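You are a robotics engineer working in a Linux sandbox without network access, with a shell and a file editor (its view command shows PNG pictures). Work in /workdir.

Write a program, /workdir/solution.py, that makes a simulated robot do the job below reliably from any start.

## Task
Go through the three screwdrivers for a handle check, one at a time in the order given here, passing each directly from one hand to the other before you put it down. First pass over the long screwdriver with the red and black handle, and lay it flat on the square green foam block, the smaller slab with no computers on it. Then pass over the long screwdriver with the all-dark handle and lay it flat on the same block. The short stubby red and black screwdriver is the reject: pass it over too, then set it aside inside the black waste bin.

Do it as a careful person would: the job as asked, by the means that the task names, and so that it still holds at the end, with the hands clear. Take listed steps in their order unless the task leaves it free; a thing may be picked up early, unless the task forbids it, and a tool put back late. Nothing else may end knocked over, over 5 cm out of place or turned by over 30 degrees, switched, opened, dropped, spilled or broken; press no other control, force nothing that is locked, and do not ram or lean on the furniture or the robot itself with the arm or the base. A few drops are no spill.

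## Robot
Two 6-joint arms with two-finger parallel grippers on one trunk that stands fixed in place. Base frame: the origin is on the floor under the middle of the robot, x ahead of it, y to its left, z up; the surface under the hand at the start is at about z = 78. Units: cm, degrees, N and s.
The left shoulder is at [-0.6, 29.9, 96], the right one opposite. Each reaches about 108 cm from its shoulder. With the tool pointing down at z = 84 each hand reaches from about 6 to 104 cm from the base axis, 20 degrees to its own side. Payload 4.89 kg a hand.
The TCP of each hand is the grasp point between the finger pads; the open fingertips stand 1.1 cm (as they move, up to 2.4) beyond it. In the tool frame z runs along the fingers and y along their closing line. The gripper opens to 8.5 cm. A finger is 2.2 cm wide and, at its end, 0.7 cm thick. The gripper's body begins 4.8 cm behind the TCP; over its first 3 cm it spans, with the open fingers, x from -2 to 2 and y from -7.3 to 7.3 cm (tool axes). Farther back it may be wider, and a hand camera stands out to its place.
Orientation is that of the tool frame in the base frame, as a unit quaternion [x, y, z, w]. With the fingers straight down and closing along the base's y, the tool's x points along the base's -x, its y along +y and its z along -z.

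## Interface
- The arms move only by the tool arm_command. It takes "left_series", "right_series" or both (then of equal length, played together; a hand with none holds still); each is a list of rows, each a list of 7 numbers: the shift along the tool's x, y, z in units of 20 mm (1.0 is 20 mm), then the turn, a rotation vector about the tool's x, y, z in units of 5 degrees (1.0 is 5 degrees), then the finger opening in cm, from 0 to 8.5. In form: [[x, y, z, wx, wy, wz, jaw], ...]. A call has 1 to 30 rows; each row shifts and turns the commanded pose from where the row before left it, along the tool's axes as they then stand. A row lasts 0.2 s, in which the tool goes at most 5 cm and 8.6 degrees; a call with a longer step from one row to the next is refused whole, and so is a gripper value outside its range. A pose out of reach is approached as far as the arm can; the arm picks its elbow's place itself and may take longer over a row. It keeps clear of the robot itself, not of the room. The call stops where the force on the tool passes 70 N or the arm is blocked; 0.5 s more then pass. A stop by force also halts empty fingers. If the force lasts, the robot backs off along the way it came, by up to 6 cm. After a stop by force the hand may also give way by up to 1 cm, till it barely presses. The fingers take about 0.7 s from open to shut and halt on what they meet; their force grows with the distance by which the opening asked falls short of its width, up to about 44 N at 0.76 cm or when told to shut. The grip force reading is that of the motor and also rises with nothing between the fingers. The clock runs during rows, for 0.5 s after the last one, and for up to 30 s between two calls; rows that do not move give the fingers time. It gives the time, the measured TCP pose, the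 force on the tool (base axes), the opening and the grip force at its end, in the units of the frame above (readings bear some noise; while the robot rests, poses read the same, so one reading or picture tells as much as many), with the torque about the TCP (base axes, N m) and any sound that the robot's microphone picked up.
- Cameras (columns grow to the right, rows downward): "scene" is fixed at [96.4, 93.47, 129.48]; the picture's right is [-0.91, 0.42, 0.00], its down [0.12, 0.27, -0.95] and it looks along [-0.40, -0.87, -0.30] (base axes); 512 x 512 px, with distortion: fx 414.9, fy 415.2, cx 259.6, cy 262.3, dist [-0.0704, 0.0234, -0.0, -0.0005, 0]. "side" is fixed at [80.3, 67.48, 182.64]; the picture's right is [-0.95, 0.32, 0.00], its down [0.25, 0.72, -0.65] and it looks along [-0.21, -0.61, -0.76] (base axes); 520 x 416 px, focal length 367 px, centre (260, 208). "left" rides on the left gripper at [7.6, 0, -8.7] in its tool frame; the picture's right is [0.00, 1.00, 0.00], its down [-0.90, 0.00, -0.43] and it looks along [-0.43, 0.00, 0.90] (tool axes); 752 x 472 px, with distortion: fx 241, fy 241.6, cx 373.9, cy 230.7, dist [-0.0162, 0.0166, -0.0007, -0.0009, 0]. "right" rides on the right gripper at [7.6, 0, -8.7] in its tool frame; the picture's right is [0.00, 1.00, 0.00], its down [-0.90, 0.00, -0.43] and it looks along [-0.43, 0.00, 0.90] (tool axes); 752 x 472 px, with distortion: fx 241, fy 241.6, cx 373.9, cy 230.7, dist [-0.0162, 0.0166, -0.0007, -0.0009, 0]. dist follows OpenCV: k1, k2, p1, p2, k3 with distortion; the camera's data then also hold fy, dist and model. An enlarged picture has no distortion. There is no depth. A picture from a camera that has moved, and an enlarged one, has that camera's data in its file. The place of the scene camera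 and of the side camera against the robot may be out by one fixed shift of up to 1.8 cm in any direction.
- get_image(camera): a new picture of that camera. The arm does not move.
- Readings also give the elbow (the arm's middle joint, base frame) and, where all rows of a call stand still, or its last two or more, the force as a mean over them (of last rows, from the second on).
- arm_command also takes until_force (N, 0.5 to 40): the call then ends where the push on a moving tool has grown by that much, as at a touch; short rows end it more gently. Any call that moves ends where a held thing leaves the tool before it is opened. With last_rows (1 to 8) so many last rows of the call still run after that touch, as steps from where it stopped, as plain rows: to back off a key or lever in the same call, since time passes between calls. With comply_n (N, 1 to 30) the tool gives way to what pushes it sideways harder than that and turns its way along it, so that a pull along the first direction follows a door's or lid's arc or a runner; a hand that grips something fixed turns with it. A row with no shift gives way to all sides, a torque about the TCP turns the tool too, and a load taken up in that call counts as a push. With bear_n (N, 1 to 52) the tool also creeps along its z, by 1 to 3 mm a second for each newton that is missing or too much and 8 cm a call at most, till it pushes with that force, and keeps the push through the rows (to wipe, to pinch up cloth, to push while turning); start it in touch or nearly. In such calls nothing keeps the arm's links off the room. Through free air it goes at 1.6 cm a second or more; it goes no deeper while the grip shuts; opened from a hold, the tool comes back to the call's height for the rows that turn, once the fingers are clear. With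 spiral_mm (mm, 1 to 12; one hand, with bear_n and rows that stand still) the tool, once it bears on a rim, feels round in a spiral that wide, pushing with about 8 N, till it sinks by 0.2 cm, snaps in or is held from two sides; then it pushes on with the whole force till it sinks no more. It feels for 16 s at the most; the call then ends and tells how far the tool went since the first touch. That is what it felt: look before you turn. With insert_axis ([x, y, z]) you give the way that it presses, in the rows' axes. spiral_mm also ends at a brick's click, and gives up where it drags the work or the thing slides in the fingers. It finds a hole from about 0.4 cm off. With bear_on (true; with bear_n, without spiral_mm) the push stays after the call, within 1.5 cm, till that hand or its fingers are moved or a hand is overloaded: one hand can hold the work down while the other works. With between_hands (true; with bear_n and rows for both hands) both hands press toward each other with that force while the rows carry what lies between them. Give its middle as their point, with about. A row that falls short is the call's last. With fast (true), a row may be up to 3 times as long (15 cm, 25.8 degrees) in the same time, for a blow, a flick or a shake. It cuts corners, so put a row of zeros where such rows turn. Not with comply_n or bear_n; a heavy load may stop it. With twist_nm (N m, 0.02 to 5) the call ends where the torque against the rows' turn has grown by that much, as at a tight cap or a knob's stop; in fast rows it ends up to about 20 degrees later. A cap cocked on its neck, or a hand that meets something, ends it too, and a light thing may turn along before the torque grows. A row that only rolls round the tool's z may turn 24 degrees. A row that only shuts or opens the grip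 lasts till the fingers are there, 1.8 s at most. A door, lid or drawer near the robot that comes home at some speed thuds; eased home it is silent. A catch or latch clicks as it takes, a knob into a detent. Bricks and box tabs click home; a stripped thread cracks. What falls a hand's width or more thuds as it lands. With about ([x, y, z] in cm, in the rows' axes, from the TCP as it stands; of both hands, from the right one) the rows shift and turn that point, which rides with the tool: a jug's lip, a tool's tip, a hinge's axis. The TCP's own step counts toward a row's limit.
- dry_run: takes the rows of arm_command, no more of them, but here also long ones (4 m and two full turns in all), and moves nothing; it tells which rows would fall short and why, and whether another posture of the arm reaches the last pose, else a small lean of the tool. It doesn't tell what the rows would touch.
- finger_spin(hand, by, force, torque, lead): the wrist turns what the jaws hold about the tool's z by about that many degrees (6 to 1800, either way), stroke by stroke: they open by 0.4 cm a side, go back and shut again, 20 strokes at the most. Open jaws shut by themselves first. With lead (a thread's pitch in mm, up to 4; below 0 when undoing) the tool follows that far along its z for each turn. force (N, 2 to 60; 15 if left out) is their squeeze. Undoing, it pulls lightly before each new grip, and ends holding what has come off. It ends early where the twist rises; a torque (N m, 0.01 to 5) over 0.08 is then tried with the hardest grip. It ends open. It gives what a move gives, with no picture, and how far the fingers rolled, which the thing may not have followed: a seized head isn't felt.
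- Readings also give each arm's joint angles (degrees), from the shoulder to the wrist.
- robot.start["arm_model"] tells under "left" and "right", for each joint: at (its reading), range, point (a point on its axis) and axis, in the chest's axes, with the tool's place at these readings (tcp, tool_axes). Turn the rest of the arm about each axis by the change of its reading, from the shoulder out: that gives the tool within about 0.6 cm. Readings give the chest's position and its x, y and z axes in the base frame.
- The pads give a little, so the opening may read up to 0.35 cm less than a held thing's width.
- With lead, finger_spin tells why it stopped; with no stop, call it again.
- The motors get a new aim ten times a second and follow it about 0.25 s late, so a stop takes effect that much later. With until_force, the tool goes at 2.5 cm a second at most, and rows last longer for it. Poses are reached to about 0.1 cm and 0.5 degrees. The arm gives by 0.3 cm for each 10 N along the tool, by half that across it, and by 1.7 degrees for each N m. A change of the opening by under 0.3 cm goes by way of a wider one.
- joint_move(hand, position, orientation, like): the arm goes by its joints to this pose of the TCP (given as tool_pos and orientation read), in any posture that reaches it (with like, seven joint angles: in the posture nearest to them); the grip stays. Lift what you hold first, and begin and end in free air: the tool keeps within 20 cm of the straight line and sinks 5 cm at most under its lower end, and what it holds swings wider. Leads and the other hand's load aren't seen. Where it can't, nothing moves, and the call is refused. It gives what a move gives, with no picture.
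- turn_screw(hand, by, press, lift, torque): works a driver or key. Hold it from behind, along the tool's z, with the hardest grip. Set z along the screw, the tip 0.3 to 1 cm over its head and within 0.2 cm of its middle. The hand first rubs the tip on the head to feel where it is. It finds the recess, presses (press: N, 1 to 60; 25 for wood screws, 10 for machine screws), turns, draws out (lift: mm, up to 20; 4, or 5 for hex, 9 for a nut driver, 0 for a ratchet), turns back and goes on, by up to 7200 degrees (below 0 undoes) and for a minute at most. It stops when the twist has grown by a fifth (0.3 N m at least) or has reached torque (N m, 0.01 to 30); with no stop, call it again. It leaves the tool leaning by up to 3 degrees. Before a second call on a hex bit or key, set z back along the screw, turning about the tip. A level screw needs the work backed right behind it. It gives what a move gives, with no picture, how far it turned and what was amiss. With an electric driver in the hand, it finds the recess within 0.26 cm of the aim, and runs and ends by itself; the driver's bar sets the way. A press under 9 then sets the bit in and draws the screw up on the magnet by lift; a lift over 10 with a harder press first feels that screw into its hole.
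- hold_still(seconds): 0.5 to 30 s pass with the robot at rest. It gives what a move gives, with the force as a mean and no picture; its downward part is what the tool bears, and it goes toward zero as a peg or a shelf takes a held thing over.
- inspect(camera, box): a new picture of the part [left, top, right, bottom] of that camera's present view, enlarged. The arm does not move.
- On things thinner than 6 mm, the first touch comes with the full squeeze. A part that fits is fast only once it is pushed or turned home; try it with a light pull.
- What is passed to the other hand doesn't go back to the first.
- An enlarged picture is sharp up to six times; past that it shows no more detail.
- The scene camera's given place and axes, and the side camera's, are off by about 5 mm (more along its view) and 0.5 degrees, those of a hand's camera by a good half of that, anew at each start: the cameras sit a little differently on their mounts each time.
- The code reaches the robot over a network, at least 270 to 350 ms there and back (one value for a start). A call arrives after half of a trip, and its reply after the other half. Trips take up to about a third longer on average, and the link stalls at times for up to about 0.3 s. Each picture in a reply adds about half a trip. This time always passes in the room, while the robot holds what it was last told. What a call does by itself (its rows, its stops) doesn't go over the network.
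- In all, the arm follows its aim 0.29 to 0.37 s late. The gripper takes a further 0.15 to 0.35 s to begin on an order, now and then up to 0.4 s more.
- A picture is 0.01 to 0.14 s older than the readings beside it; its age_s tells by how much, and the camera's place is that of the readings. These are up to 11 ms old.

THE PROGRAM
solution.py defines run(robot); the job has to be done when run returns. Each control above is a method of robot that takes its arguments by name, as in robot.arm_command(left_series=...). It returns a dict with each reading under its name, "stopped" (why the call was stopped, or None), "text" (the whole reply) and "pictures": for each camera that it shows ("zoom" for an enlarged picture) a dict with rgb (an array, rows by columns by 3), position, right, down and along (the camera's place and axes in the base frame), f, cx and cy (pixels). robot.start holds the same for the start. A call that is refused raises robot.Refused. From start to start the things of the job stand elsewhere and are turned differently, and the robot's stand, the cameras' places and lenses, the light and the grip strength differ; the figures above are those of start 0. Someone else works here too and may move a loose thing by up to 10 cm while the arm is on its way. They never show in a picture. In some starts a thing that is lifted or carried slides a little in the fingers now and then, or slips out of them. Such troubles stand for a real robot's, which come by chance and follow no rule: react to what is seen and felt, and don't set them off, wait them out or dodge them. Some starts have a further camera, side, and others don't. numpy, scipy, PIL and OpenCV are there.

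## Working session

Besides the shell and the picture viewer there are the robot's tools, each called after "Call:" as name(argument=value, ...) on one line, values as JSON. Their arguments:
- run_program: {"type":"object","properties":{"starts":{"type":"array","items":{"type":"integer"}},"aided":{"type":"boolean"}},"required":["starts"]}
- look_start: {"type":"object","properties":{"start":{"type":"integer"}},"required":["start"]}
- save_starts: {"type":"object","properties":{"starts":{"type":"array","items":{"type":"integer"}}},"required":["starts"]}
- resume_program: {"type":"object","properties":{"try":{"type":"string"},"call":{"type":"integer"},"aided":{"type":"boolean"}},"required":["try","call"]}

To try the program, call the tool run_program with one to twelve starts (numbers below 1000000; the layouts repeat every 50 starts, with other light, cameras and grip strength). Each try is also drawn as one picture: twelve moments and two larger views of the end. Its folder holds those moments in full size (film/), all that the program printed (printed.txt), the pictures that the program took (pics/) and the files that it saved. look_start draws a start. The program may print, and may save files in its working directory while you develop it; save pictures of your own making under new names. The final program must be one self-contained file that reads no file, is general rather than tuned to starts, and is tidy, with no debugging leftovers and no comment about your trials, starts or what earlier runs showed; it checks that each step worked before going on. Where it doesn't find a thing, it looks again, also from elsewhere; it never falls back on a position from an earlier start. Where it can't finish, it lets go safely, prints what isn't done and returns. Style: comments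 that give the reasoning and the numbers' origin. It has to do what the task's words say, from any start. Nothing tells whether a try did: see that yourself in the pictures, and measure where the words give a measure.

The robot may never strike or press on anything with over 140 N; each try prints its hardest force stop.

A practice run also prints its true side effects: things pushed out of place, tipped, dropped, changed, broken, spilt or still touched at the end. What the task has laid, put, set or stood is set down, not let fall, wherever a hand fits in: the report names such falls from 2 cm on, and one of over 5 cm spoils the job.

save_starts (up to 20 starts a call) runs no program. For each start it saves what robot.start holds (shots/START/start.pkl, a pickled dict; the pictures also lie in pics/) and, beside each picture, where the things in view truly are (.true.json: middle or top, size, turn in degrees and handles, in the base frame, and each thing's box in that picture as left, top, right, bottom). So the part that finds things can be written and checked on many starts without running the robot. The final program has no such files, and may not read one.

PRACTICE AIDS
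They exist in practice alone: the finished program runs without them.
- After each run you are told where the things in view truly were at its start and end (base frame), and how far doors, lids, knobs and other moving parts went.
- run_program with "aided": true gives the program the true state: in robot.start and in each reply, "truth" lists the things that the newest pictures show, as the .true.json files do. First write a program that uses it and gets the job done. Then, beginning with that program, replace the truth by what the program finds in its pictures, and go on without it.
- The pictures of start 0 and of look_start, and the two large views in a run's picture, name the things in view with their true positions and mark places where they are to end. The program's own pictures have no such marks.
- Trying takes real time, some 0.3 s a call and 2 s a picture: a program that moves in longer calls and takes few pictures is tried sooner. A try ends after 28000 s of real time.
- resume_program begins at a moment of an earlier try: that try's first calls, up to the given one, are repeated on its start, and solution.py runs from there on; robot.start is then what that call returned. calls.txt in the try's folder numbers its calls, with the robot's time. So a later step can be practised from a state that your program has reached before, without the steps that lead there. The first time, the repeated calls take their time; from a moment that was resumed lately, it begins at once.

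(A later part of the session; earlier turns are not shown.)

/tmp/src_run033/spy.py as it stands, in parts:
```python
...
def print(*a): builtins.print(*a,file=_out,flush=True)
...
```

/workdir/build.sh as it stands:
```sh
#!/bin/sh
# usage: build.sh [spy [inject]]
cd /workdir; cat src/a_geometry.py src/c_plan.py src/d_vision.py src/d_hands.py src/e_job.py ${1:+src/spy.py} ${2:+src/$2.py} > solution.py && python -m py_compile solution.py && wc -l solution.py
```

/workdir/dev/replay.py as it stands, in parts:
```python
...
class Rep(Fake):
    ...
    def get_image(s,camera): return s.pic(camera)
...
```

View /workdir/pics/miss3169.png

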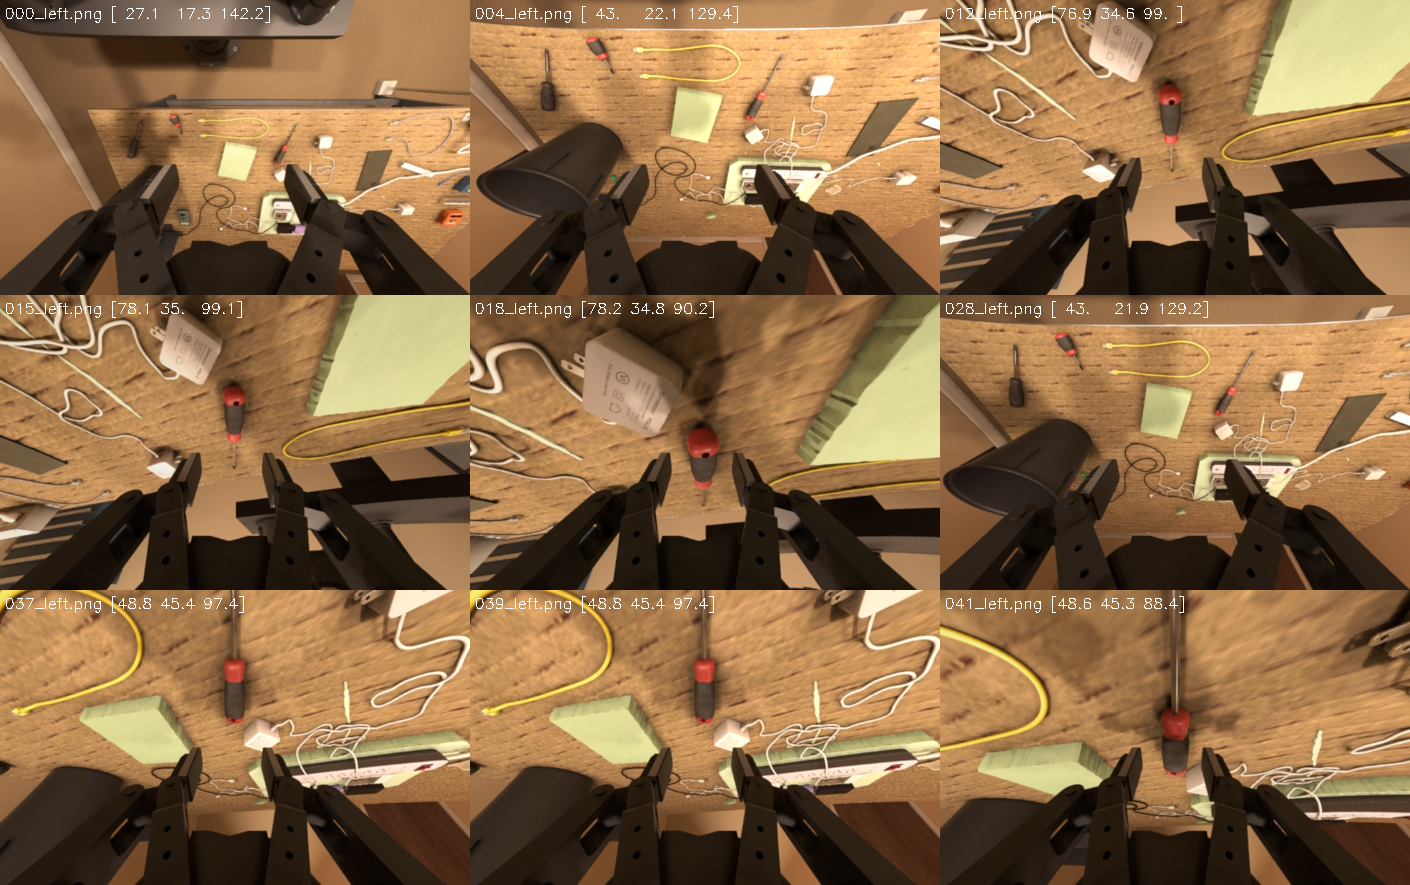

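```bash
cd /workdir && cp solution.py /tmp/final_candidate.py && cat > solution.py <<'E'
def run(robot):
    s = robot.start
    print({k: s[k] for k in s if k.startswith('left_') or k in ('clock', 'stopped')})
    robot.get_image(camera='left'); robot.get_image(camera='right')
    r = robot.hold_still(seconds=1.0)
    print({k: r[k] for k in r if k.startswith('left_') or k in ('clock', 'stopped')})
E
```

```text
(no output)
```

Call:
resume_program(try="035_start3169", call=16)

```text
start 3169: the program ran to its end; ended at 38 s after 3 calls; force stops 0; side effects: flat screwdriver is still touched; picture: runs/036_start3169/film.png
truly, at the start (base frame, cm): flat screwdriver middle [57.9, 41.7, 79.5], turned 161.0 degrees; foam block middle [67.4, 18.8, 79.2], turned 89.0 degrees; cross screwdriver middle [55.4, -27.6, 79.5], turned 152.0 degrees; stubby screwdriver middle [48.2, -7.2, 79.6], turned 15.0 degrees; waste bin middle [79.7, -22.1, 91.5], turned 179.0 degrees
truly, at the end (base frame, cm): flat screwdriver middle [57.7, 42.1, 79.6], turned 160.0 degrees; foam block middle [67.4, 18.8, 79.2], turned 89.0 degrees; cross screwdriver middle [55.4, -27.6, 79.5], turned 152.0 degrees; stubby screwdriver middle [48.2, -7.2, 79.6], turned 15.0 degrees; waste bin middle [79.7, -22.1, 91.5], turned 179.0 degrees; power adapter middle [74.6, 42.1, 79.7], turned 62.0 degrees; long foam shaving middle [77.1, 57.2, 78.1], turned 90.0 degrees; power adapter middle [56.5, 57.7, 79.7], turned -61.0 degrees; adapter lead middle [79.6, 59.0, 79.5]; network cable middle [50.3, 19.6, 78.3]; adapter lead middle [89.1, 55.8, 79.8]; power strip middle [92.6, 56.9, 82.0], turned 88.0 degrees; fan-cooled computer middle [101.4, 45.1, 81.7], turned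 87.0 degrees; clear computer lid middle [101.3, 44.0, 82.8], turned 87.0 degrees; short lead usb plug middle [100.1, 24.5, 78.4], turned -19.0 degrees; yellow cable b-end plug middle [53.5, 3.4, 78.5], turned -180.0 degrees
{'stopped': None, 'clock': 34.8, 'left_tool_pos': [67.31, 38.7, 80.89], 'left_orientation': [0.971, -0.165, -0.17, -0.031], 'left_force': [-0.6, -0.4, -0.3], 'left_mean force': [0.02, 0.0, -0.06], 'left_moment': [-0.01, 0.0, 0.03], 'left_width': 2.5, 'left_grasp_force': 41.0, 'left_joint angles': [-6.1, 38.5, 0.0, 86.6, 107.0, 98.6, 156.1], 'left_elbow': [32.66, 44.05, 129.3]}
{'stopped': None, 'clock': 37.4, 'left_tool_pos': [67.31, 38.7, 80.89], 'left_orientation': [0.971, -0.165, -0.17, -0.031], 'left_force': [0.6, 0.4, 0.2], 'left_mean force': [0.14, 0.06, 0.17], 'left_moment': [0.01, -0.03, 0.0], 'left_width': 2.5, 'left_grasp_force': 40.5, 'left_joint angles': [-6.1, 38.5, 0.0, 86.6, 107.0, 98.6, 156.1], 'left_elbow': [32.66, 44.05, 129.3]}
```

```bash
cd /workdir && ./build.sh && md5sum solution.py && ls -dt runs/* | head -2 && ls $(ls -dt runs/* | head -1)/pics
```

```text
1603 solution.py
91cacb4e230ebd0e60b4bdc1f13e4806  solution.py
runs/036_start3169
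runs/035_start3117
023_left.json
023_left.png
024_right.json
024_right.png
```

View /workdir/runs/036_start3169/pics/023_left.png

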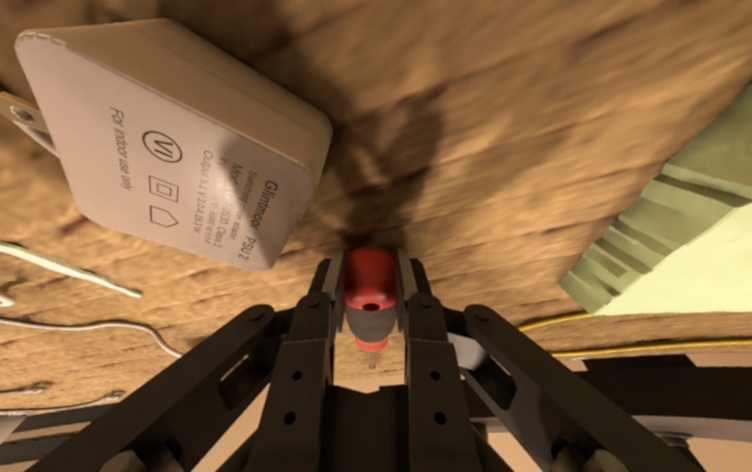

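Call:
run_program(starts=[4031,4082,4133,4184,4236,4287,4338,4390,4441,4492,4545,4596])

```text
start 4031: the program ran to its end; ended at 396 s after 152 calls; force stops 0; side effects: none; picture: runs/037_start4031/film.png
truly, at the start (base frame, cm): flat screwdriver middle [57.0, 44.9, 79.5], turned 33.0 degrees; foam block middle [84.6, 2.5, 79.2], turned -163.0 degrees; cross screwdriver middle [55.1, -35.2, 79.5], turned 134.0 degrees; stubby screwdriver middle [46.4, -13.1, 79.6], turned 150.0 degrees; waste bin middle [83.8, -34.0, 91.5], turned -174.0 degrees
truly, at the end (base frame, cm): flat screwdriver middle [82.0, 5.8, 81.7], turned -180.0 degrees; foam block middle [84.6, 2.6, 79.2], turned -163.0 degrees; cross screwdriver middle [82.5, -1.6, 82.0], turned -178.0 degrees; stubby screwdriver middle [78.0, -34.2, 81.9], turned -159.0 degrees; waste bin middle [83.8, -34.0, 91.5], turned -174.0 degrees; network cable middle [50.3, 19.6, 78.3]
truly, parts that move: yellow cable a-end plug latch turns from 0 (shut) to 4 (open) degrees: -0 at the start, -0 to -0 on the way, -0 at the end; yellow cable b-end plug latch turns from 0 (shut) to 4 (open) degrees: -0 at the start, -0 to -0 on the way, -0 at the end; charge level button slides from 0 (shut) to 1 (open) mm: -0 at the start, -0 to -0 on the way, -0 at the end; node 1 power button slides from 0 (shut) to 1 (open) mm: -0 at the start, -0 to -0 on the way, -0 at the end
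long red and black screwdriver: it slipped out of the left hand
All three were passed over; the long ones lie on the block, the stubby is in the bin.

start 4082: the program ran to its end; ended at 361 s after 140 calls; force stops 0; side effects: none; picture: runs/037_start4082/film.png
truly, at the start (base frame, cm): flat screwdriver middle [58.8, 34.2, 79.5], turned 103.0 degrees; foam block middle [62.9, 10.5, 79.2], turned 177.0 degrees; cross screwdriver middle [53.3, -24.8, 79.5], turned -171.0 degrees; stubby screwdriver middle [46.6, -5.2, 79.6], turned 47.0 degrees; waste bin middle [79.2, -26.5, 91.5], turned -102.0 degrees
truly, at the end (base frame, cm): flat screwdriver middle [59.8, 12.3, 82.0], turned 77.0 degrees; foam block middle [62.9, 10.6, 79.2], turned 177.0 degrees; cross screwdriver middle [67.2, 10.2, 82.0], turned 70.0 degrees; stubby screwdriver middle [73.9, -28.3, 81.9], turned -146.0 degrees; waste bin middle [79.2, -26.5, 91.5], turned -101.0 degrees; network cable middle [45.3, 19.6, 78.3]
truly, parts that move: yellow cable b-end plug latch turns from 0 (shut) to 4 (open) degrees: -0 at the start, -0 to -0 on the way, -0 at the end; yellow cable a-end plug latch turns from 0 (shut) to 4 (open) degrees: -0 at the start, -0 to -0 on the way, -0 at the end; node 1 power button slides from 0 (shut) to 1 (open) mm: -0 at the start, -0 to -0 on the way, -0 at the end; charge level button slides from 0 (shut) to 1 (open) mm: -0 at the start, -0 to -0 on the way, -0 at the end; monitor power button slides from 0 (shut) to 2 (open) mm: -0 at the start, -0 to -0 on the way, -0 at the end
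All three were passed over; the long ones lie on the block, the stubby is in the bin.

start 4133: the program ran to its end; ended at 361 s after 141 calls; force stops 0; side effects: none; picture: runs/037_start4133/film.png
truly, at the start (base frame, cm): flat screwdriver middle [63.3, 29.7, 79.5], turned -87.0 degrees; foam block middle [74.6, -0.8, 79.2], turned -15.0 degrees; cross screwdriver middle [59.9, -36.2, 79.5], turned -88.0 degrees; stubby screwdriver middle [48.5, -24.3, 79.6], turned 156.0 degrees; waste bin middle [75.7, -29.3, 91.5], turned -92.0 degrees
truly, at the end (base frame, cm): flat screwdriver middle [71.7, 1.6, 82.0], turned 62.0 degrees; foam block middle [74.6, -0.8, 79.2], turned -15.0 degrees; cross screwdriver middle [76.9, -3.7, 82.0], turned -119.0 degrees; stubby screwdriver middle [70.2, -31.2, 81.8], turned -145.0 degrees; waste bin middle [75.7, -29.3, 91.5], turned -92.0 degrees; network cable middle [50.3, 14.6, 78.3]
truly, parts that move: node 1 cooling fan turns from 0 (shut) to 360 (open) degrees: -0 at the start, -0 to -0 on the way, -0 at the end; yellow cable a-end plug latch turns from 0 (shut) to 4 (open) degrees: -0 at the start, -0 to -0 on the way, -0 at the end; yellow cable b-end plug latch turns from 0 (shut) to 4 (open) degrees: -0 at the start, -0 to -0 on the way, -0 at the end; charge level button slides from 0 (shut) to 1 (open) mm: -0 at the start, -0 to -0 on the way, -0 at the end
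All three were passed over; the long ones lie on the block, the stubby is in the bin.

start 4184: the program ran to its end; ended at 344 s after 138 calls; force stops 0; side effects: none; picture: runs/037_start4184/film.png
truly, at the start (base frame, cm): flat screwdriver middle [57.8, 34.1, 79.5], turned 94.0 degrees; foam block middle [69.9, 8.3, 79.2], turned 93.0 degrees; cross screwdriver middle [53.0, -27.0, 79.5], turned 90.0 degrees; stubby screwdriver middle [43.9, -22.6, 79.6], turned -168.0 degrees; waste bin middle [74.5, -25.1, 91.5], turned 47.0 degrees
truly, at the end (base frame, cm): flat screwdriver middle [68.8, 11.8, 82.0], turned 168.0 degrees; foam block middle [69.9, 8.3, 79.2], turned 93.0 degrees; cross screwdriver middle [67.8, 4.9, 82.0], turned 170.0 degrees; stubby screwdriver middle [70.0, -28.4, 81.7], turned -129.0 degrees; waste bin middle [74.5, -25.1, 91.5], turned 47.0 degrees; network cable middle [45.3, 19.6, 78.3]
truly, parts that move: yellow cable b-end plug latch turns from 0 (shut) to 4 (open) degrees: -0 at the start, -0 to -0 on the way, -0 at the end; yellow cable a-end plug latch turns from 0 (shut) to 4 (open) degrees: -0 at the start, -0 to -0 on the way, -0 at the end; charge level button slides from 0 (shut) to 1 (open) mm: -0 at the start, -0 to -0 on the way, -0 at the end; node 1 power button slides from 0 (shut) to 1 (open) mm: -0 at the start, -0 to -0 on the way, -0 at the end; monitor power button slides from 0 (shut) to 2 (open) mm: -0 at the start, -0 to -0 on the way, -0 at the end
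All three were passed over; the long ones lie on the block, the stubby is in the bin.

start 4236: the program ran to its end; ended at 448 s after 175 calls; force stops 0; side effects: none; picture: runs/037_start4236/film.png
truly, at the start (base frame, cm): flat screwdriver middle [63.0, 36.0, 79.5], turned 90.0 degrees; foam block middle [70.3, 4.7, 79.2], turned -93.0 degrees; cross screwdriver middle [55.7, -33.9, 79.5], turned -86.0 degrees; stubby screwdriver middle [45.7, -7.3, 79.6], turned 2.0 degrees; waste bin middle [78.8, -29.0, 91.5], turned -147.0 degrees
truly, at the end (base frame, cm): flat screwdriver middle [70.2, 8.9, 81.7], turned 161.0 degrees; foam block middle [70.3, 4.7, 79.2], turned -93.0 degrees; cross screwdriver middle [67.6, 2.7, 81.7], turned 161.0 degrees; stubby screwdriver middle [74.1, -32.0, 81.5], turned -128.0 degrees; waste bin middle [78.8, -29.0, 91.5], turned -147.0 degrees; network cable middle [50.3, 14.6, 78.3]
truly, parts that move: yellow cable a-end plug latch turns from 0 (shut) to 4 (open) degrees: -0 at the start, -0 to -0 on the way, -0 at the end; node 1 power button slides from 0 (shut) to 1 (open) mm: -0 at the start, -0 to -0 on the way, -0 at the end; yellow cable b-end plug latch turns from 0 (shut) to 4 (open) degrees: -0 at the start, -0 to -0 on the way, -0 at the end; node 1 cooling fan turns from 0 (shut) to 360 (open) degrees: -0 at the start, -0 to -0 on the way, -0 at the end; charge level button slides from 0 (shut) to 1 (open) mm: -0 at the start, -0 to -0 on the way, -0 at the end; monitor power button slides from 0 (shut) to 2 (open) mm: -0 at the start, -0 to -0 on the way, -0 at the end
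long red and black screwdriver: it slipped out of the left hand
long dark screwdriver: it slipped out of the right hand
All three were passed over; the long ones lie on the block, the stubby is in the bin.

start 4287: the program ran to its end; ended at 357 s after 134 calls; force stops 0; side effects: none; picture: runs/037_start4287/film.png
truly, at the start (base frame, cm): flat screwdriver middle [63.0, 36.0, 79.5], turned 90.0 degrees; foam block middle [74.7, 9.4, 79.2], turned 75.0 degrees; cross screwdriver middle [58.0, -32.0, 79.5], turned 90.0 degrees; stubby screwdriver middle [50.2, -21.6, 79.6], turned 65.0 degrees; waste bin middle [76.5, -29.5, 91.5], turned -92.0 degrees
truly, at the end (base frame, cm): flat screwdriver middle [75.1, 12.7, 82.0], turned 152.0 degrees; foam block middle [74.8, 9.5, 79.2], turned 75.0 degrees; cross screwdriver middle [71.4, 6.8, 82.0], turned 154.0 degrees; stubby screwdriver middle [71.1, -31.3, 81.7], turned -144.0 degrees; waste bin middle [76.5, -29.5, 91.5], turned -92.0 degrees; network cable middle [50.3, 14.6, 78.3]
truly, parts that move: yellow cable a-end plug latch turns from 0 (shut) to 4 (open) degrees: -0 at the start, -0 to -0 on the way, -0 at the end; node 1 power button slides from 0 (shut) to 1 (open) mm: -0 at the start, -0 to -0 on the way, -0 at the end; yellow cable b-end plug latch turns from 0 (shut) to 4 (open) degrees: -0 at the start, -0 to -0 on the way, -0 at the end; node 1 cooling fan turns from 0 (shut) to 360 (open) degrees: -0 at the start, -0 to -0 on the way, -0 at the end; charge level button slides from 0 (shut) to 1 (open) mm: -0 at the start, -0 to -0 on the way, -0 at the end
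All three were passed over; the long ones lie on the block, the stubby is in the bin.

start 4338: the program ran to its end; ended at 351 s after 136 calls; force stops 0; side effects: none; picture: runs/037_start4338/film.png
truly, at the start (base frame, cm): flat screwdriver middle [58.3, 35.4, 79.5], turned -148.0 degrees; foam block middle [76.1, -5.5, 79.2], turned 17.0 degrees; cross screwdriver middle [60.3, -43.5, 79.5], turned -51.0 degrees; stubby screwdriver middle [53.5, -15.1, 79.6], turned -77.0 degrees; waste bin middle [83.9, -37.7, 91.5], turned -172.0 degrees
truly, at the end (base frame, cm): flat screwdriver middle [78.6, -3.7, 82.0], turned 96.0 degrees; foam block middle [76.1, -5.5, 79.2], turned 17.0 degrees; cross screwdriver middle [71.7, -4.4, 82.0], turned 96.0 degrees; stubby screwdriver middle [78.5, -38.5, 81.6], turned -152.0 degrees; waste bin middle [83.9, -37.7, 91.5], turned -172.0 degrees
truly, parts that move: power strip switch turns from -11 (shut) to 11 (open) degrees: -11 at the start, -11 to -11 on the way, -11 at the end; node 1 cooling fan turns from 0 (shut) to 360 (open) degrees: -0 at the start, -0 to -0 on the way, -0 at the end; yellow cable a-end plug latch turns from 0 (shut) to 4 (open) degrees: -0 at the start, -0 to -0 on the way, -0 at the end; node 1 power button slides from 0 (shut) to 1 (open) mm: -0 at the start, -0 to -0 on the way, -0 at the end; charge level button slides from 0 (shut) to 1 (open) mm: -0 at the start, -0 to -0 on the way, -0 at the end; yellow cable b-end plug latch turns from 0 (shut) to 4 (open) degrees: -0 at the start, -0 to -0 on the way, -0 at the end; monitor power button slides from 0 (shut) to 2 (open) mm: -0 at the start, -0 to -0 on the way, -0 at the end
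All three were passed over; the long ones lie on the block, the stubby is in the bin.

start 4390: the program ran to its end; ended at 359 s after 138 calls; force stops 0; side effects: none; picture: runs/037_start4390/film.png
truly, at the start (base frame, cm): flat screwdriver middle [58.3, 38.3, 79.5], turned 77.0 degrees; foam block middle [70.1, 0.6, 79.2], turned -30.0 degrees; cross screwdriver middle [45.7, -37.8, 79.5], turned -109.0 degrees; stubby screwdriver middle [43.6, -19.0, 79.6], turned -135.0 degrees; waste bin middle [72.0, -29.4, 91.5], turned 12.0 degrees
truly, at the end (base frame, cm): flat screwdriver middle [68.0, 4.6, 82.0], turned 47.0 degrees; foam block middle [70.1, 0.8, 79.2], turned -30.0 degrees; cross screwdriver middle [72.8, 0.1, 82.0], turned 48.0 degrees; stubby screwdriver middle [67.4, -32.3, 81.3], turned -133.0 degrees; waste bin middle [72.0, -29.4, 91.5], turned 12.0 degrees; network cable middle [45.3, 19.6, 78.3]
truly, parts that move: yellow cable a-end plug latch turns from 0 (shut) to 4 (open) degrees: -0 at the start, -0 to -0 on the way, -0 at the end; node 1 power button slides from 0 (shut) to 1 (open) mm: -0 at the start, -0 to -0 on the way, -0 at the end; yellow cable b-end plug latch turns from 0 (shut) to 4 (open) degrees: -0 at the start, -0 to -0 on the way, -0 at the end; charge level button slides from 0 (shut) to 1 (open) mm: -0 at the start, -0 to -0 on the way, -0 at the end
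All three were passed over; the long ones lie on the block, the stubby is in the bin.

start 4441: the program ran to its end; ended at 335 s after 133 calls; force stops 0; side effects: none; picture: runs/037_start4441/film.png
truly, at the start (base frame, cm): flat screwdriver middle [52.1, 34.4, 79.5], turned -178.0 degrees; foam block middle [62.4, 6.0, 79.2], turned 170.0 degrees; cross screwdriver middle [53.3, -31.8, 79.5], turned 55.0 degrees; stubby screwdriver middle [47.8, -15.3, 79.6], turned 116.0 degrees; waste bin middle [77.9, -40.5, 91.5], turned -13.0 degrees
truly, at the end (base frame, cm): flat screwdriver middle [58.7, 6.0, 82.0], turned -113.0 degrees; foam block middle [62.4, 6.0, 79.2], turned 170.0 degrees; cross screwdriver middle [65.9, 5.4, 82.0], turned 65.0 degrees; stubby screwdriver middle [72.5, -41.9, 81.7], turned -150.0 degrees; waste bin middle [77.9, -40.5, 91.5], turned -12.0 degrees
truly, parts that move: node 1 cooling fan turns from 0 (shut) to 360 (open) degrees: -0 at the start, -0 to -0 on the way, -0 at the end; yellow cable b-end plug latch turns from 0 (shut) to 4 (open) degrees: -0 at the start, -0 to -0 on the way, -0 at the end; node 1 power button slides from 0 (shut) to 1 (open) mm: -0 at the start, -0 to -0 on the way, -0 at the end; yellow cable a-end plug latch turns from 0 (shut) to 4 (open) degrees: -0 at the start, -0 to -0 on the way, -0 at the end; monitor power button slides from 0 (shut) to 2 (open) mm: -0 at the start, -0 to -0 on the way, -0 at the end; charge level button slides from 0 (shut) to 1 (open) mm: -0 at the start, -0 to -0 on the way, -0 at the end
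All three were passed over; the long ones lie on the block, the stubby is in the bin.

start 4492: the program ran to its end; ended at 361 s after 136 calls; force stops 0; side effects: none; picture: runs/037_start4492/film.png
truly, at the start (base frame, cm): flat screwdriver middle [65.1, 28.1, 79.5], turned 90.0 degrees; foam block middle [75.9, -0.5, 79.2], turned -160.0 degrees; cross screwdriver middle [54.1, -35.0, 79.5], turned 107.0 degrees; stubby screwdriver middle [47.7, -19.2, 79.6], turned -25.0 degrees; waste bin middle [79.0, -36.0, 91.5], turned -151.0 degrees
truly, at the end (base frame, cm): flat screwdriver middle [72.2, 0.4, 82.0], turned 97.0 degrees; foam block middle [75.9, -0.5, 79.2], turned -160.0 degrees; cross screwdriver middle [78.7, 0.5, 82.0], turned 99.0 degrees; stubby screwdriver middle [73.5, -37.4, 81.8], turned -146.0 degrees; waste bin middle [79.0, -36.0, 91.5], turned -151.0 degrees; network cable middle [50.3, 14.6, 78.3]
truly, parts that move: yellow cable a-end plug latch turns from 0 (shut) to 4 (open) degrees: -0 at the start, -0 to -0 on the way, -0 at the end; node 1 power button slides from 0 (shut) to 1 (open) mm: -0 at the start, -0 to -0 on the way, -0 at the end; yellow cable b-end plug latch turns from 0 (shut) to 4 (open) degrees: -0 at the start, -0 to -0 on the way, -0 at the end; charge level button slides from 0 (shut) to 1 (open) mm: -0 at the start, -0 to -0 on the way, -0 at the end
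All three were passed over; the long ones lie on the block, the stubby is in the bin.

start 4545: the program ran to its end; ended at 343 s after 135 calls; force stops 0; side effects: none; picture: runs/037_start4545/film.png
truly, at the start (base frame, cm): flat screwdriver middle [47.9, 35.5, 79.5], turned 171.0 degrees; foam block middle [65.4, 15.0, 79.2], turned -139.0 degrees; cross screwdriver middle [53.0, -37.5, 79.5], turned 57.0 degrees; stubby screwdriver middle [41.7, -21.3, 79.6], turned 170.0 degrees; waste bin middle [77.5, -39.7, 91.5], turned -93.0 degrees
truly, at the end (base frame, cm): flat screwdriver middle [62.1, 14.1, 82.0], turned 117.0 degrees; foam block middle [65.4, 15.1, 79.2], turned -139.0 degrees; cross screwdriver middle [68.0, 17.6, 82.0], turned 117.0 degrees; stubby screwdriver middle [72.0, -41.5, 81.6], turned -148.0 degrees; waste bin middle [77.5, -39.7, 91.5], turned -93.0 degrees; network cable middle [45.3, 14.6, 78.3]
truly, parts that move: node 1 cooling fan turns from 0 (shut) to 360 (open) degrees: -0 at the start, -0 to -0 on the way, -0 at the end; yellow cable b-end plug latch turns from 0 (shut) to 4 (open) degrees: -0 at the start, -0 to -0 on the way, -0 at the end; yellow cable a-end plug latch turns from 0 (shut) to 4 (open) degrees: -0 at the start, -0 to -0 on the way, -0 at the end; charge level button slides from 0 (shut) to 1 (open) mm: -0 at the start, -0 to -0 on the way, -0 at the end
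All three were passed over; the long ones lie on the block, the stubby is in the bin.

start 4596: the program ran to its end; ended at 341 s after 133 calls; force stops 0; side effects: none; picture: runs/037_start4596/film.png
truly, at the start (base frame, cm): flat screwdriver middle [63.0, 36.0, 79.5], turned 90.0 degrees; foam block middle [75.7, 4.5, 79.2], turned 85.0 degrees; cross screwdriver middle [50.5, -36.7, 79.5], turned -175.0 degrees; stubby screwdriver middle [47.6, -25.1, 79.6], turned 20.0 degrees; waste bin middle [79.4, -31.1, 91.5], turned 78.0 degrees
truly, at the end (base frame, cm): flat screwdriver middle [75.0, 8.6, 82.0], turned 160.0 degrees; foam block middle [75.8, 4.6, 79.2], turned 86.0 degrees; cross screwdriver middle [75.3, 0.4, 82.0], turned -22.0 degrees; stubby screwdriver middle [74.2, -33.3, 81.7], turned -137.0 degrees; waste bin middle [79.4, -31.1, 91.5], turned 78.0 degrees; network cable middle [50.3, 14.6, 78.3]
truly, parts that move: node 1 power button slides from 0 (shut) to 1 (open) mm: -0 at the start, -0 to -0 on the way, -0 at the end; yellow cable b-end plug latch turns from 0 (shut) to 4 (open) degrees: -0 at the start, -0 to -0 on the way, -0 at the end; yellow cable a-end plug latch turns from 0 (shut) to 4 (open) degrees: -0 at the start, -0 to -0 on the way, -0 at the end; charge level button slides from 0 (shut) to 1 (open) mm: -0 at the start, -0 to -0 on the way, -0 at the end
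All three were passed over; the long ones lie on the block, the stubby is in the bin.
```

Call:
run_program(starts=[4647,4698])

```text
start 4647: the program ran to its end; ended at 361 s after 137 calls; force stops 0; side effects: none; picture: runs/038_start4647/film.png
truly, at the start (base frame, cm): flat screwdriver middle [64.2, 37.8, 79.5], turned 97.0 degrees; foam block middle [84.1, -4.3, 79.2], turned -83.0 degrees; cross screwdriver middle [60.2, -32.7, 79.5], turned -75.0 degrees; stubby screwdriver middle [56.1, -9.2, 79.6], turned 11.0 degrees; waste bin middle [80.1, -37.3, 91.5], turned 79.0 degrees
truly, at the end (base frame, cm): flat screwdriver middle [83.6, -0.5, 82.0], turned 173.0 degrees; foam block middle [84.0, -4.2, 79.2], turned -83.0 degrees; cross screwdriver middle [81.9, -7.3, 82.0], turned 173.0 degrees; stubby screwdriver middle [77.1, -39.9, 79.7], turned -114.0 degrees; waste bin middle [80.1, -37.3, 91.5], turned 79.0 degrees; network cable middle [50.3, 14.6, 78.3]
truly, parts that move: yellow cable b-end plug latch turns from 0 (shut) to 4 (open) degrees: -0 at the start, -0 to -0 on the way, -0 at the end; yellow cable a-end plug latch turns from 0 (shut) to 4 (open) degrees: -0 at the start, -0 to -0 on the way, -0 at the end; charge level button slides from 0 (shut) to 1 (open) mm: -0 at the start, -0 to -0 on the way, -0 at the end; monitor power button slides from 0 (shut) to 2 (open) mm: -0 at the start, -0 to -0 on the way, -0 at the end
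All three were passed over; the long ones lie on the block, the stubby is in the bin.

start 4698: the program ran to its end; ended at 359 s after 136 calls; force stops 0; side effects: none; picture: runs/038_start4698/film.png
truly, at the start (base frame, cm): flat screwdriver middle [65.9, 35.7, 79.5], turned 92.0 degrees; foam block middle [75.1, 10.9, 79.2], turned -68.0 degrees; cross screwdriver middle [61.4, -25.8, 79.5], turned -80.0 degrees; stubby screwdriver middle [55.2, -9.2, 79.6], turned -175.0 degrees; waste bin middle [81.3, -32.0, 91.5], turned -13.0 degrees
truly, at the end (base frame, cm): flat screwdriver middle [72.9, 14.0, 82.0], turned -171.0 degrees; foam block middle [75.0, 11.0, 79.2], turned -68.0 degrees; cross screwdriver middle [73.9, 7.6, 82.0], turned -175.0 degrees; stubby screwdriver middle [76.1, -34.0, 81.7], turned -145.0 degrees; waste bin middle [81.3, -32.0, 91.5], turned -13.0 degrees; network cable middle [55.3, 14.6, 78.3]
truly, parts that move: node 1 power button slides from 0 (shut) to 1 (open) mm: -0 at the start, -0 to -0 on the way, -0 at the end; yellow cable a-end plug latch turns from 0 (shut) to 4 (open) degrees: -0 at the start, -0 to -0 on the way, -0 at the end; yellow cable b-end plug latch turns from 0 (shut) to 4 (open) degrees: -0 at the start, -0 to -0 on the way, -0 at the end; node 1 cooling fan turns from 0 (shut) to 360 (open) degrees: -0 at the start, -0 to -0 on the way, -0 at the end; charge level button slides from 0 (shut) to 1 (open) mm: -0 at the start, -0 to -0 on the way, -0 at the end
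All three were passed over; the long ones lie on the block, the stubby is in the bin.
```

```bash
cd /workdir && md5sum solution.py runs/03[3-578]_start*/solution.py | awk '{print $1}' | sort | uniq -c; cat runs/03[3-578]_start*/printed.txt | sort | uniq -c; echo "tries with slips: $(grep -l slipped runs/03[3-578]_start*/printed.txt | wc -l); slips: $(cat runs/03[3-578]_start*/printed.txt | grep -c slipped); moved: $(grep -l 'been moved' runs/03[3-578]_start*/printed.txt | wc -l)"; python - <<'E'
import glob,cv2,numpy as np
tiles=[]
for r in sorted(glob.glob('/workdir/runs/03[4578]_start*')):
    ps=sorted(glob.glob(r+'/pics/*.png'))
    z=[p for p in ps if 'zoom' in p][-1]; b=[p for p in ps if 'zoom' not in p][-5]
    im=np.clip(255*(cv2.imread(b)/255.)**0.55,0,255).astype(np.uint8)
    t=np.hstack([cv2.resize(cv2.imread(z),(160,160),interpolation=cv2.INTER_AREA),cv2.resize(im[70:290,265:485],(160,160),interpolation=cv2.INTER_AREA)]); cv2.putText(t,r.split('start')[1],(4,14),0,0.45,(255,255,255),1); tiles.append(t)
print(len(tiles)); tiles+=[np.zeros_like(tiles[0])]*(-len(tiles)%5)
cv2.imwrite('/workdir/pics/end034_038.png',np.vstack([np.hstack(tiles[i:i+5]) for i in range(0,len(tiles),5)]))
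E
```

```text
     51 91cacb4e230ebd0e60b4bdc1f13e4806
     50 All three were passed over; the long ones lie on the block, the stubby is in the bin.
      3 long dark screwdriver: it has been moved
      3 long dark screwdriver: it slipped out of the right hand
      7 long red and black screwdriver: it slipped out of the left hand
      1 long red and black screwdriver: the left hand didn't get hold of it
      2 stubby screwdriver: it has been moved
      2 stubby screwdriver: it slipped out of the left hand
      1 stubby screwdriver: it slipped out of the right hand
tries with slips: 8; slips: 13; moved: 5
38
```

View /workdir/pics/end034_038.png

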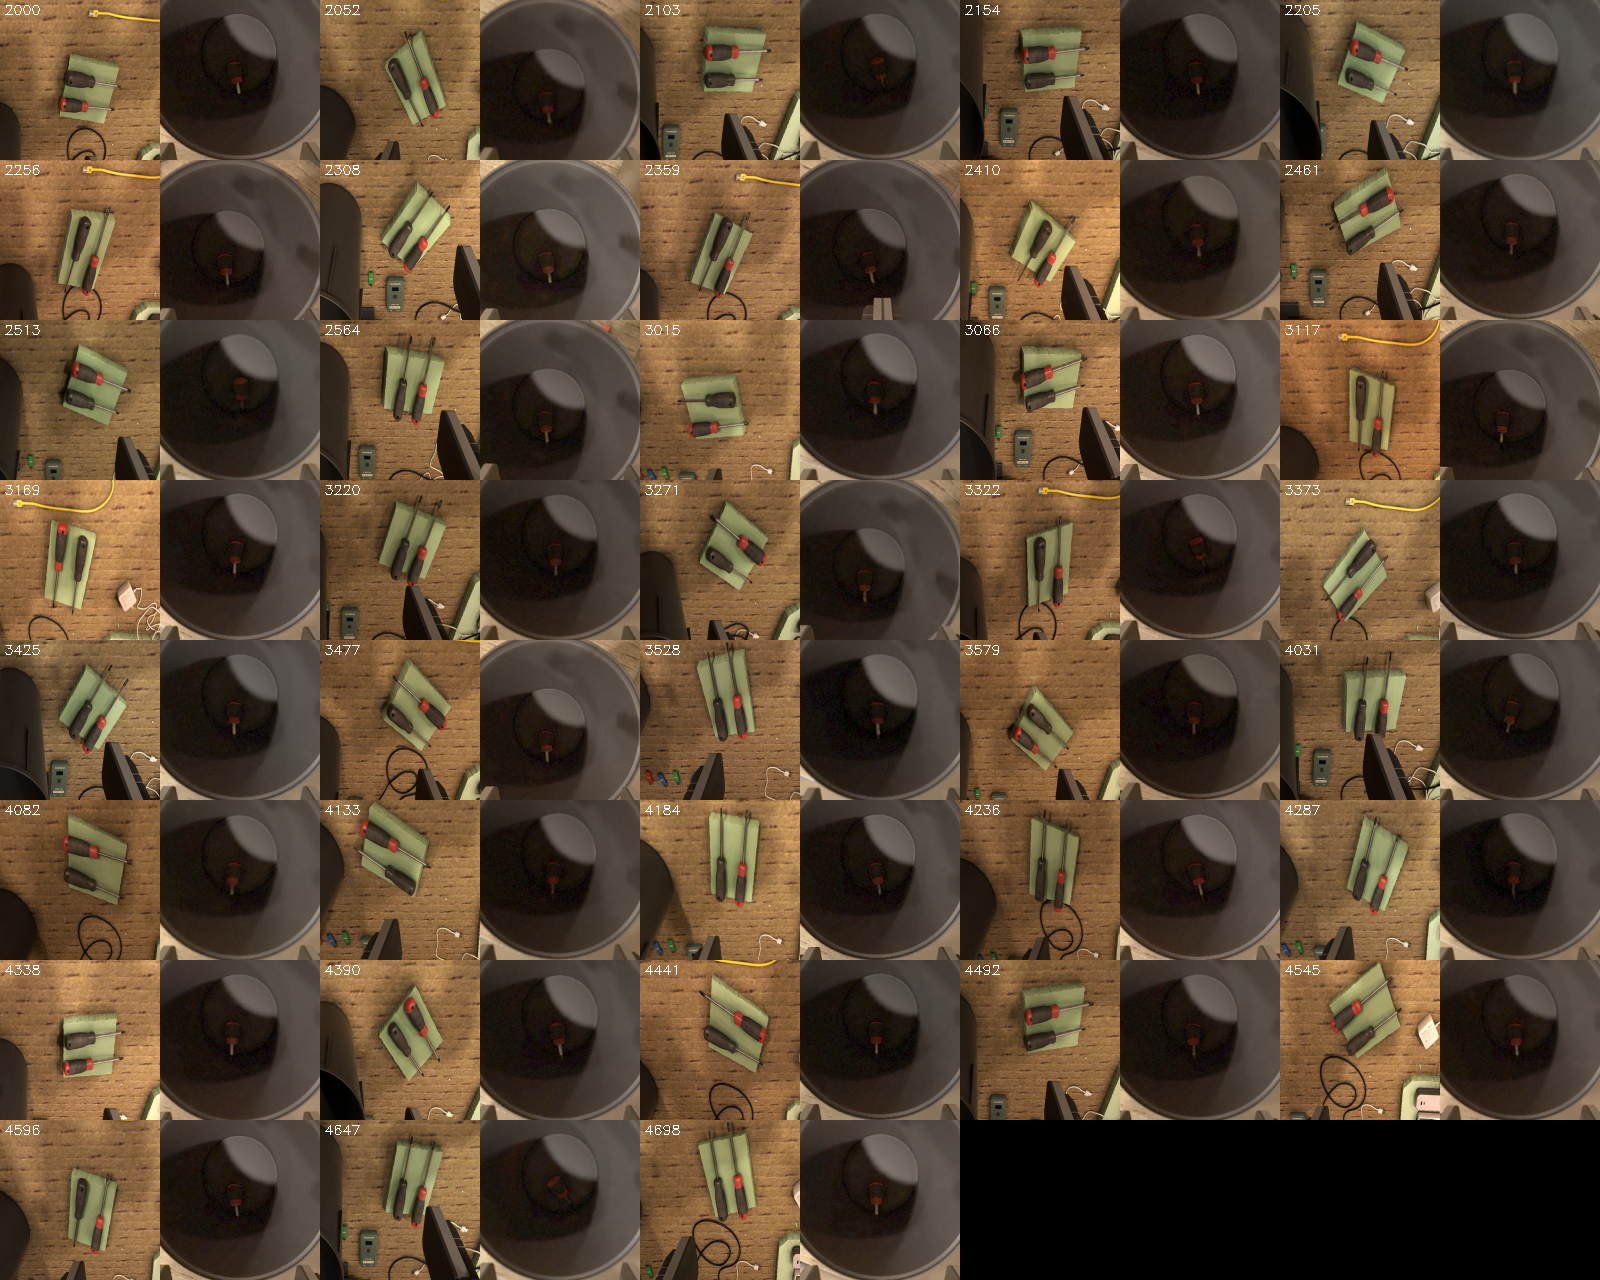

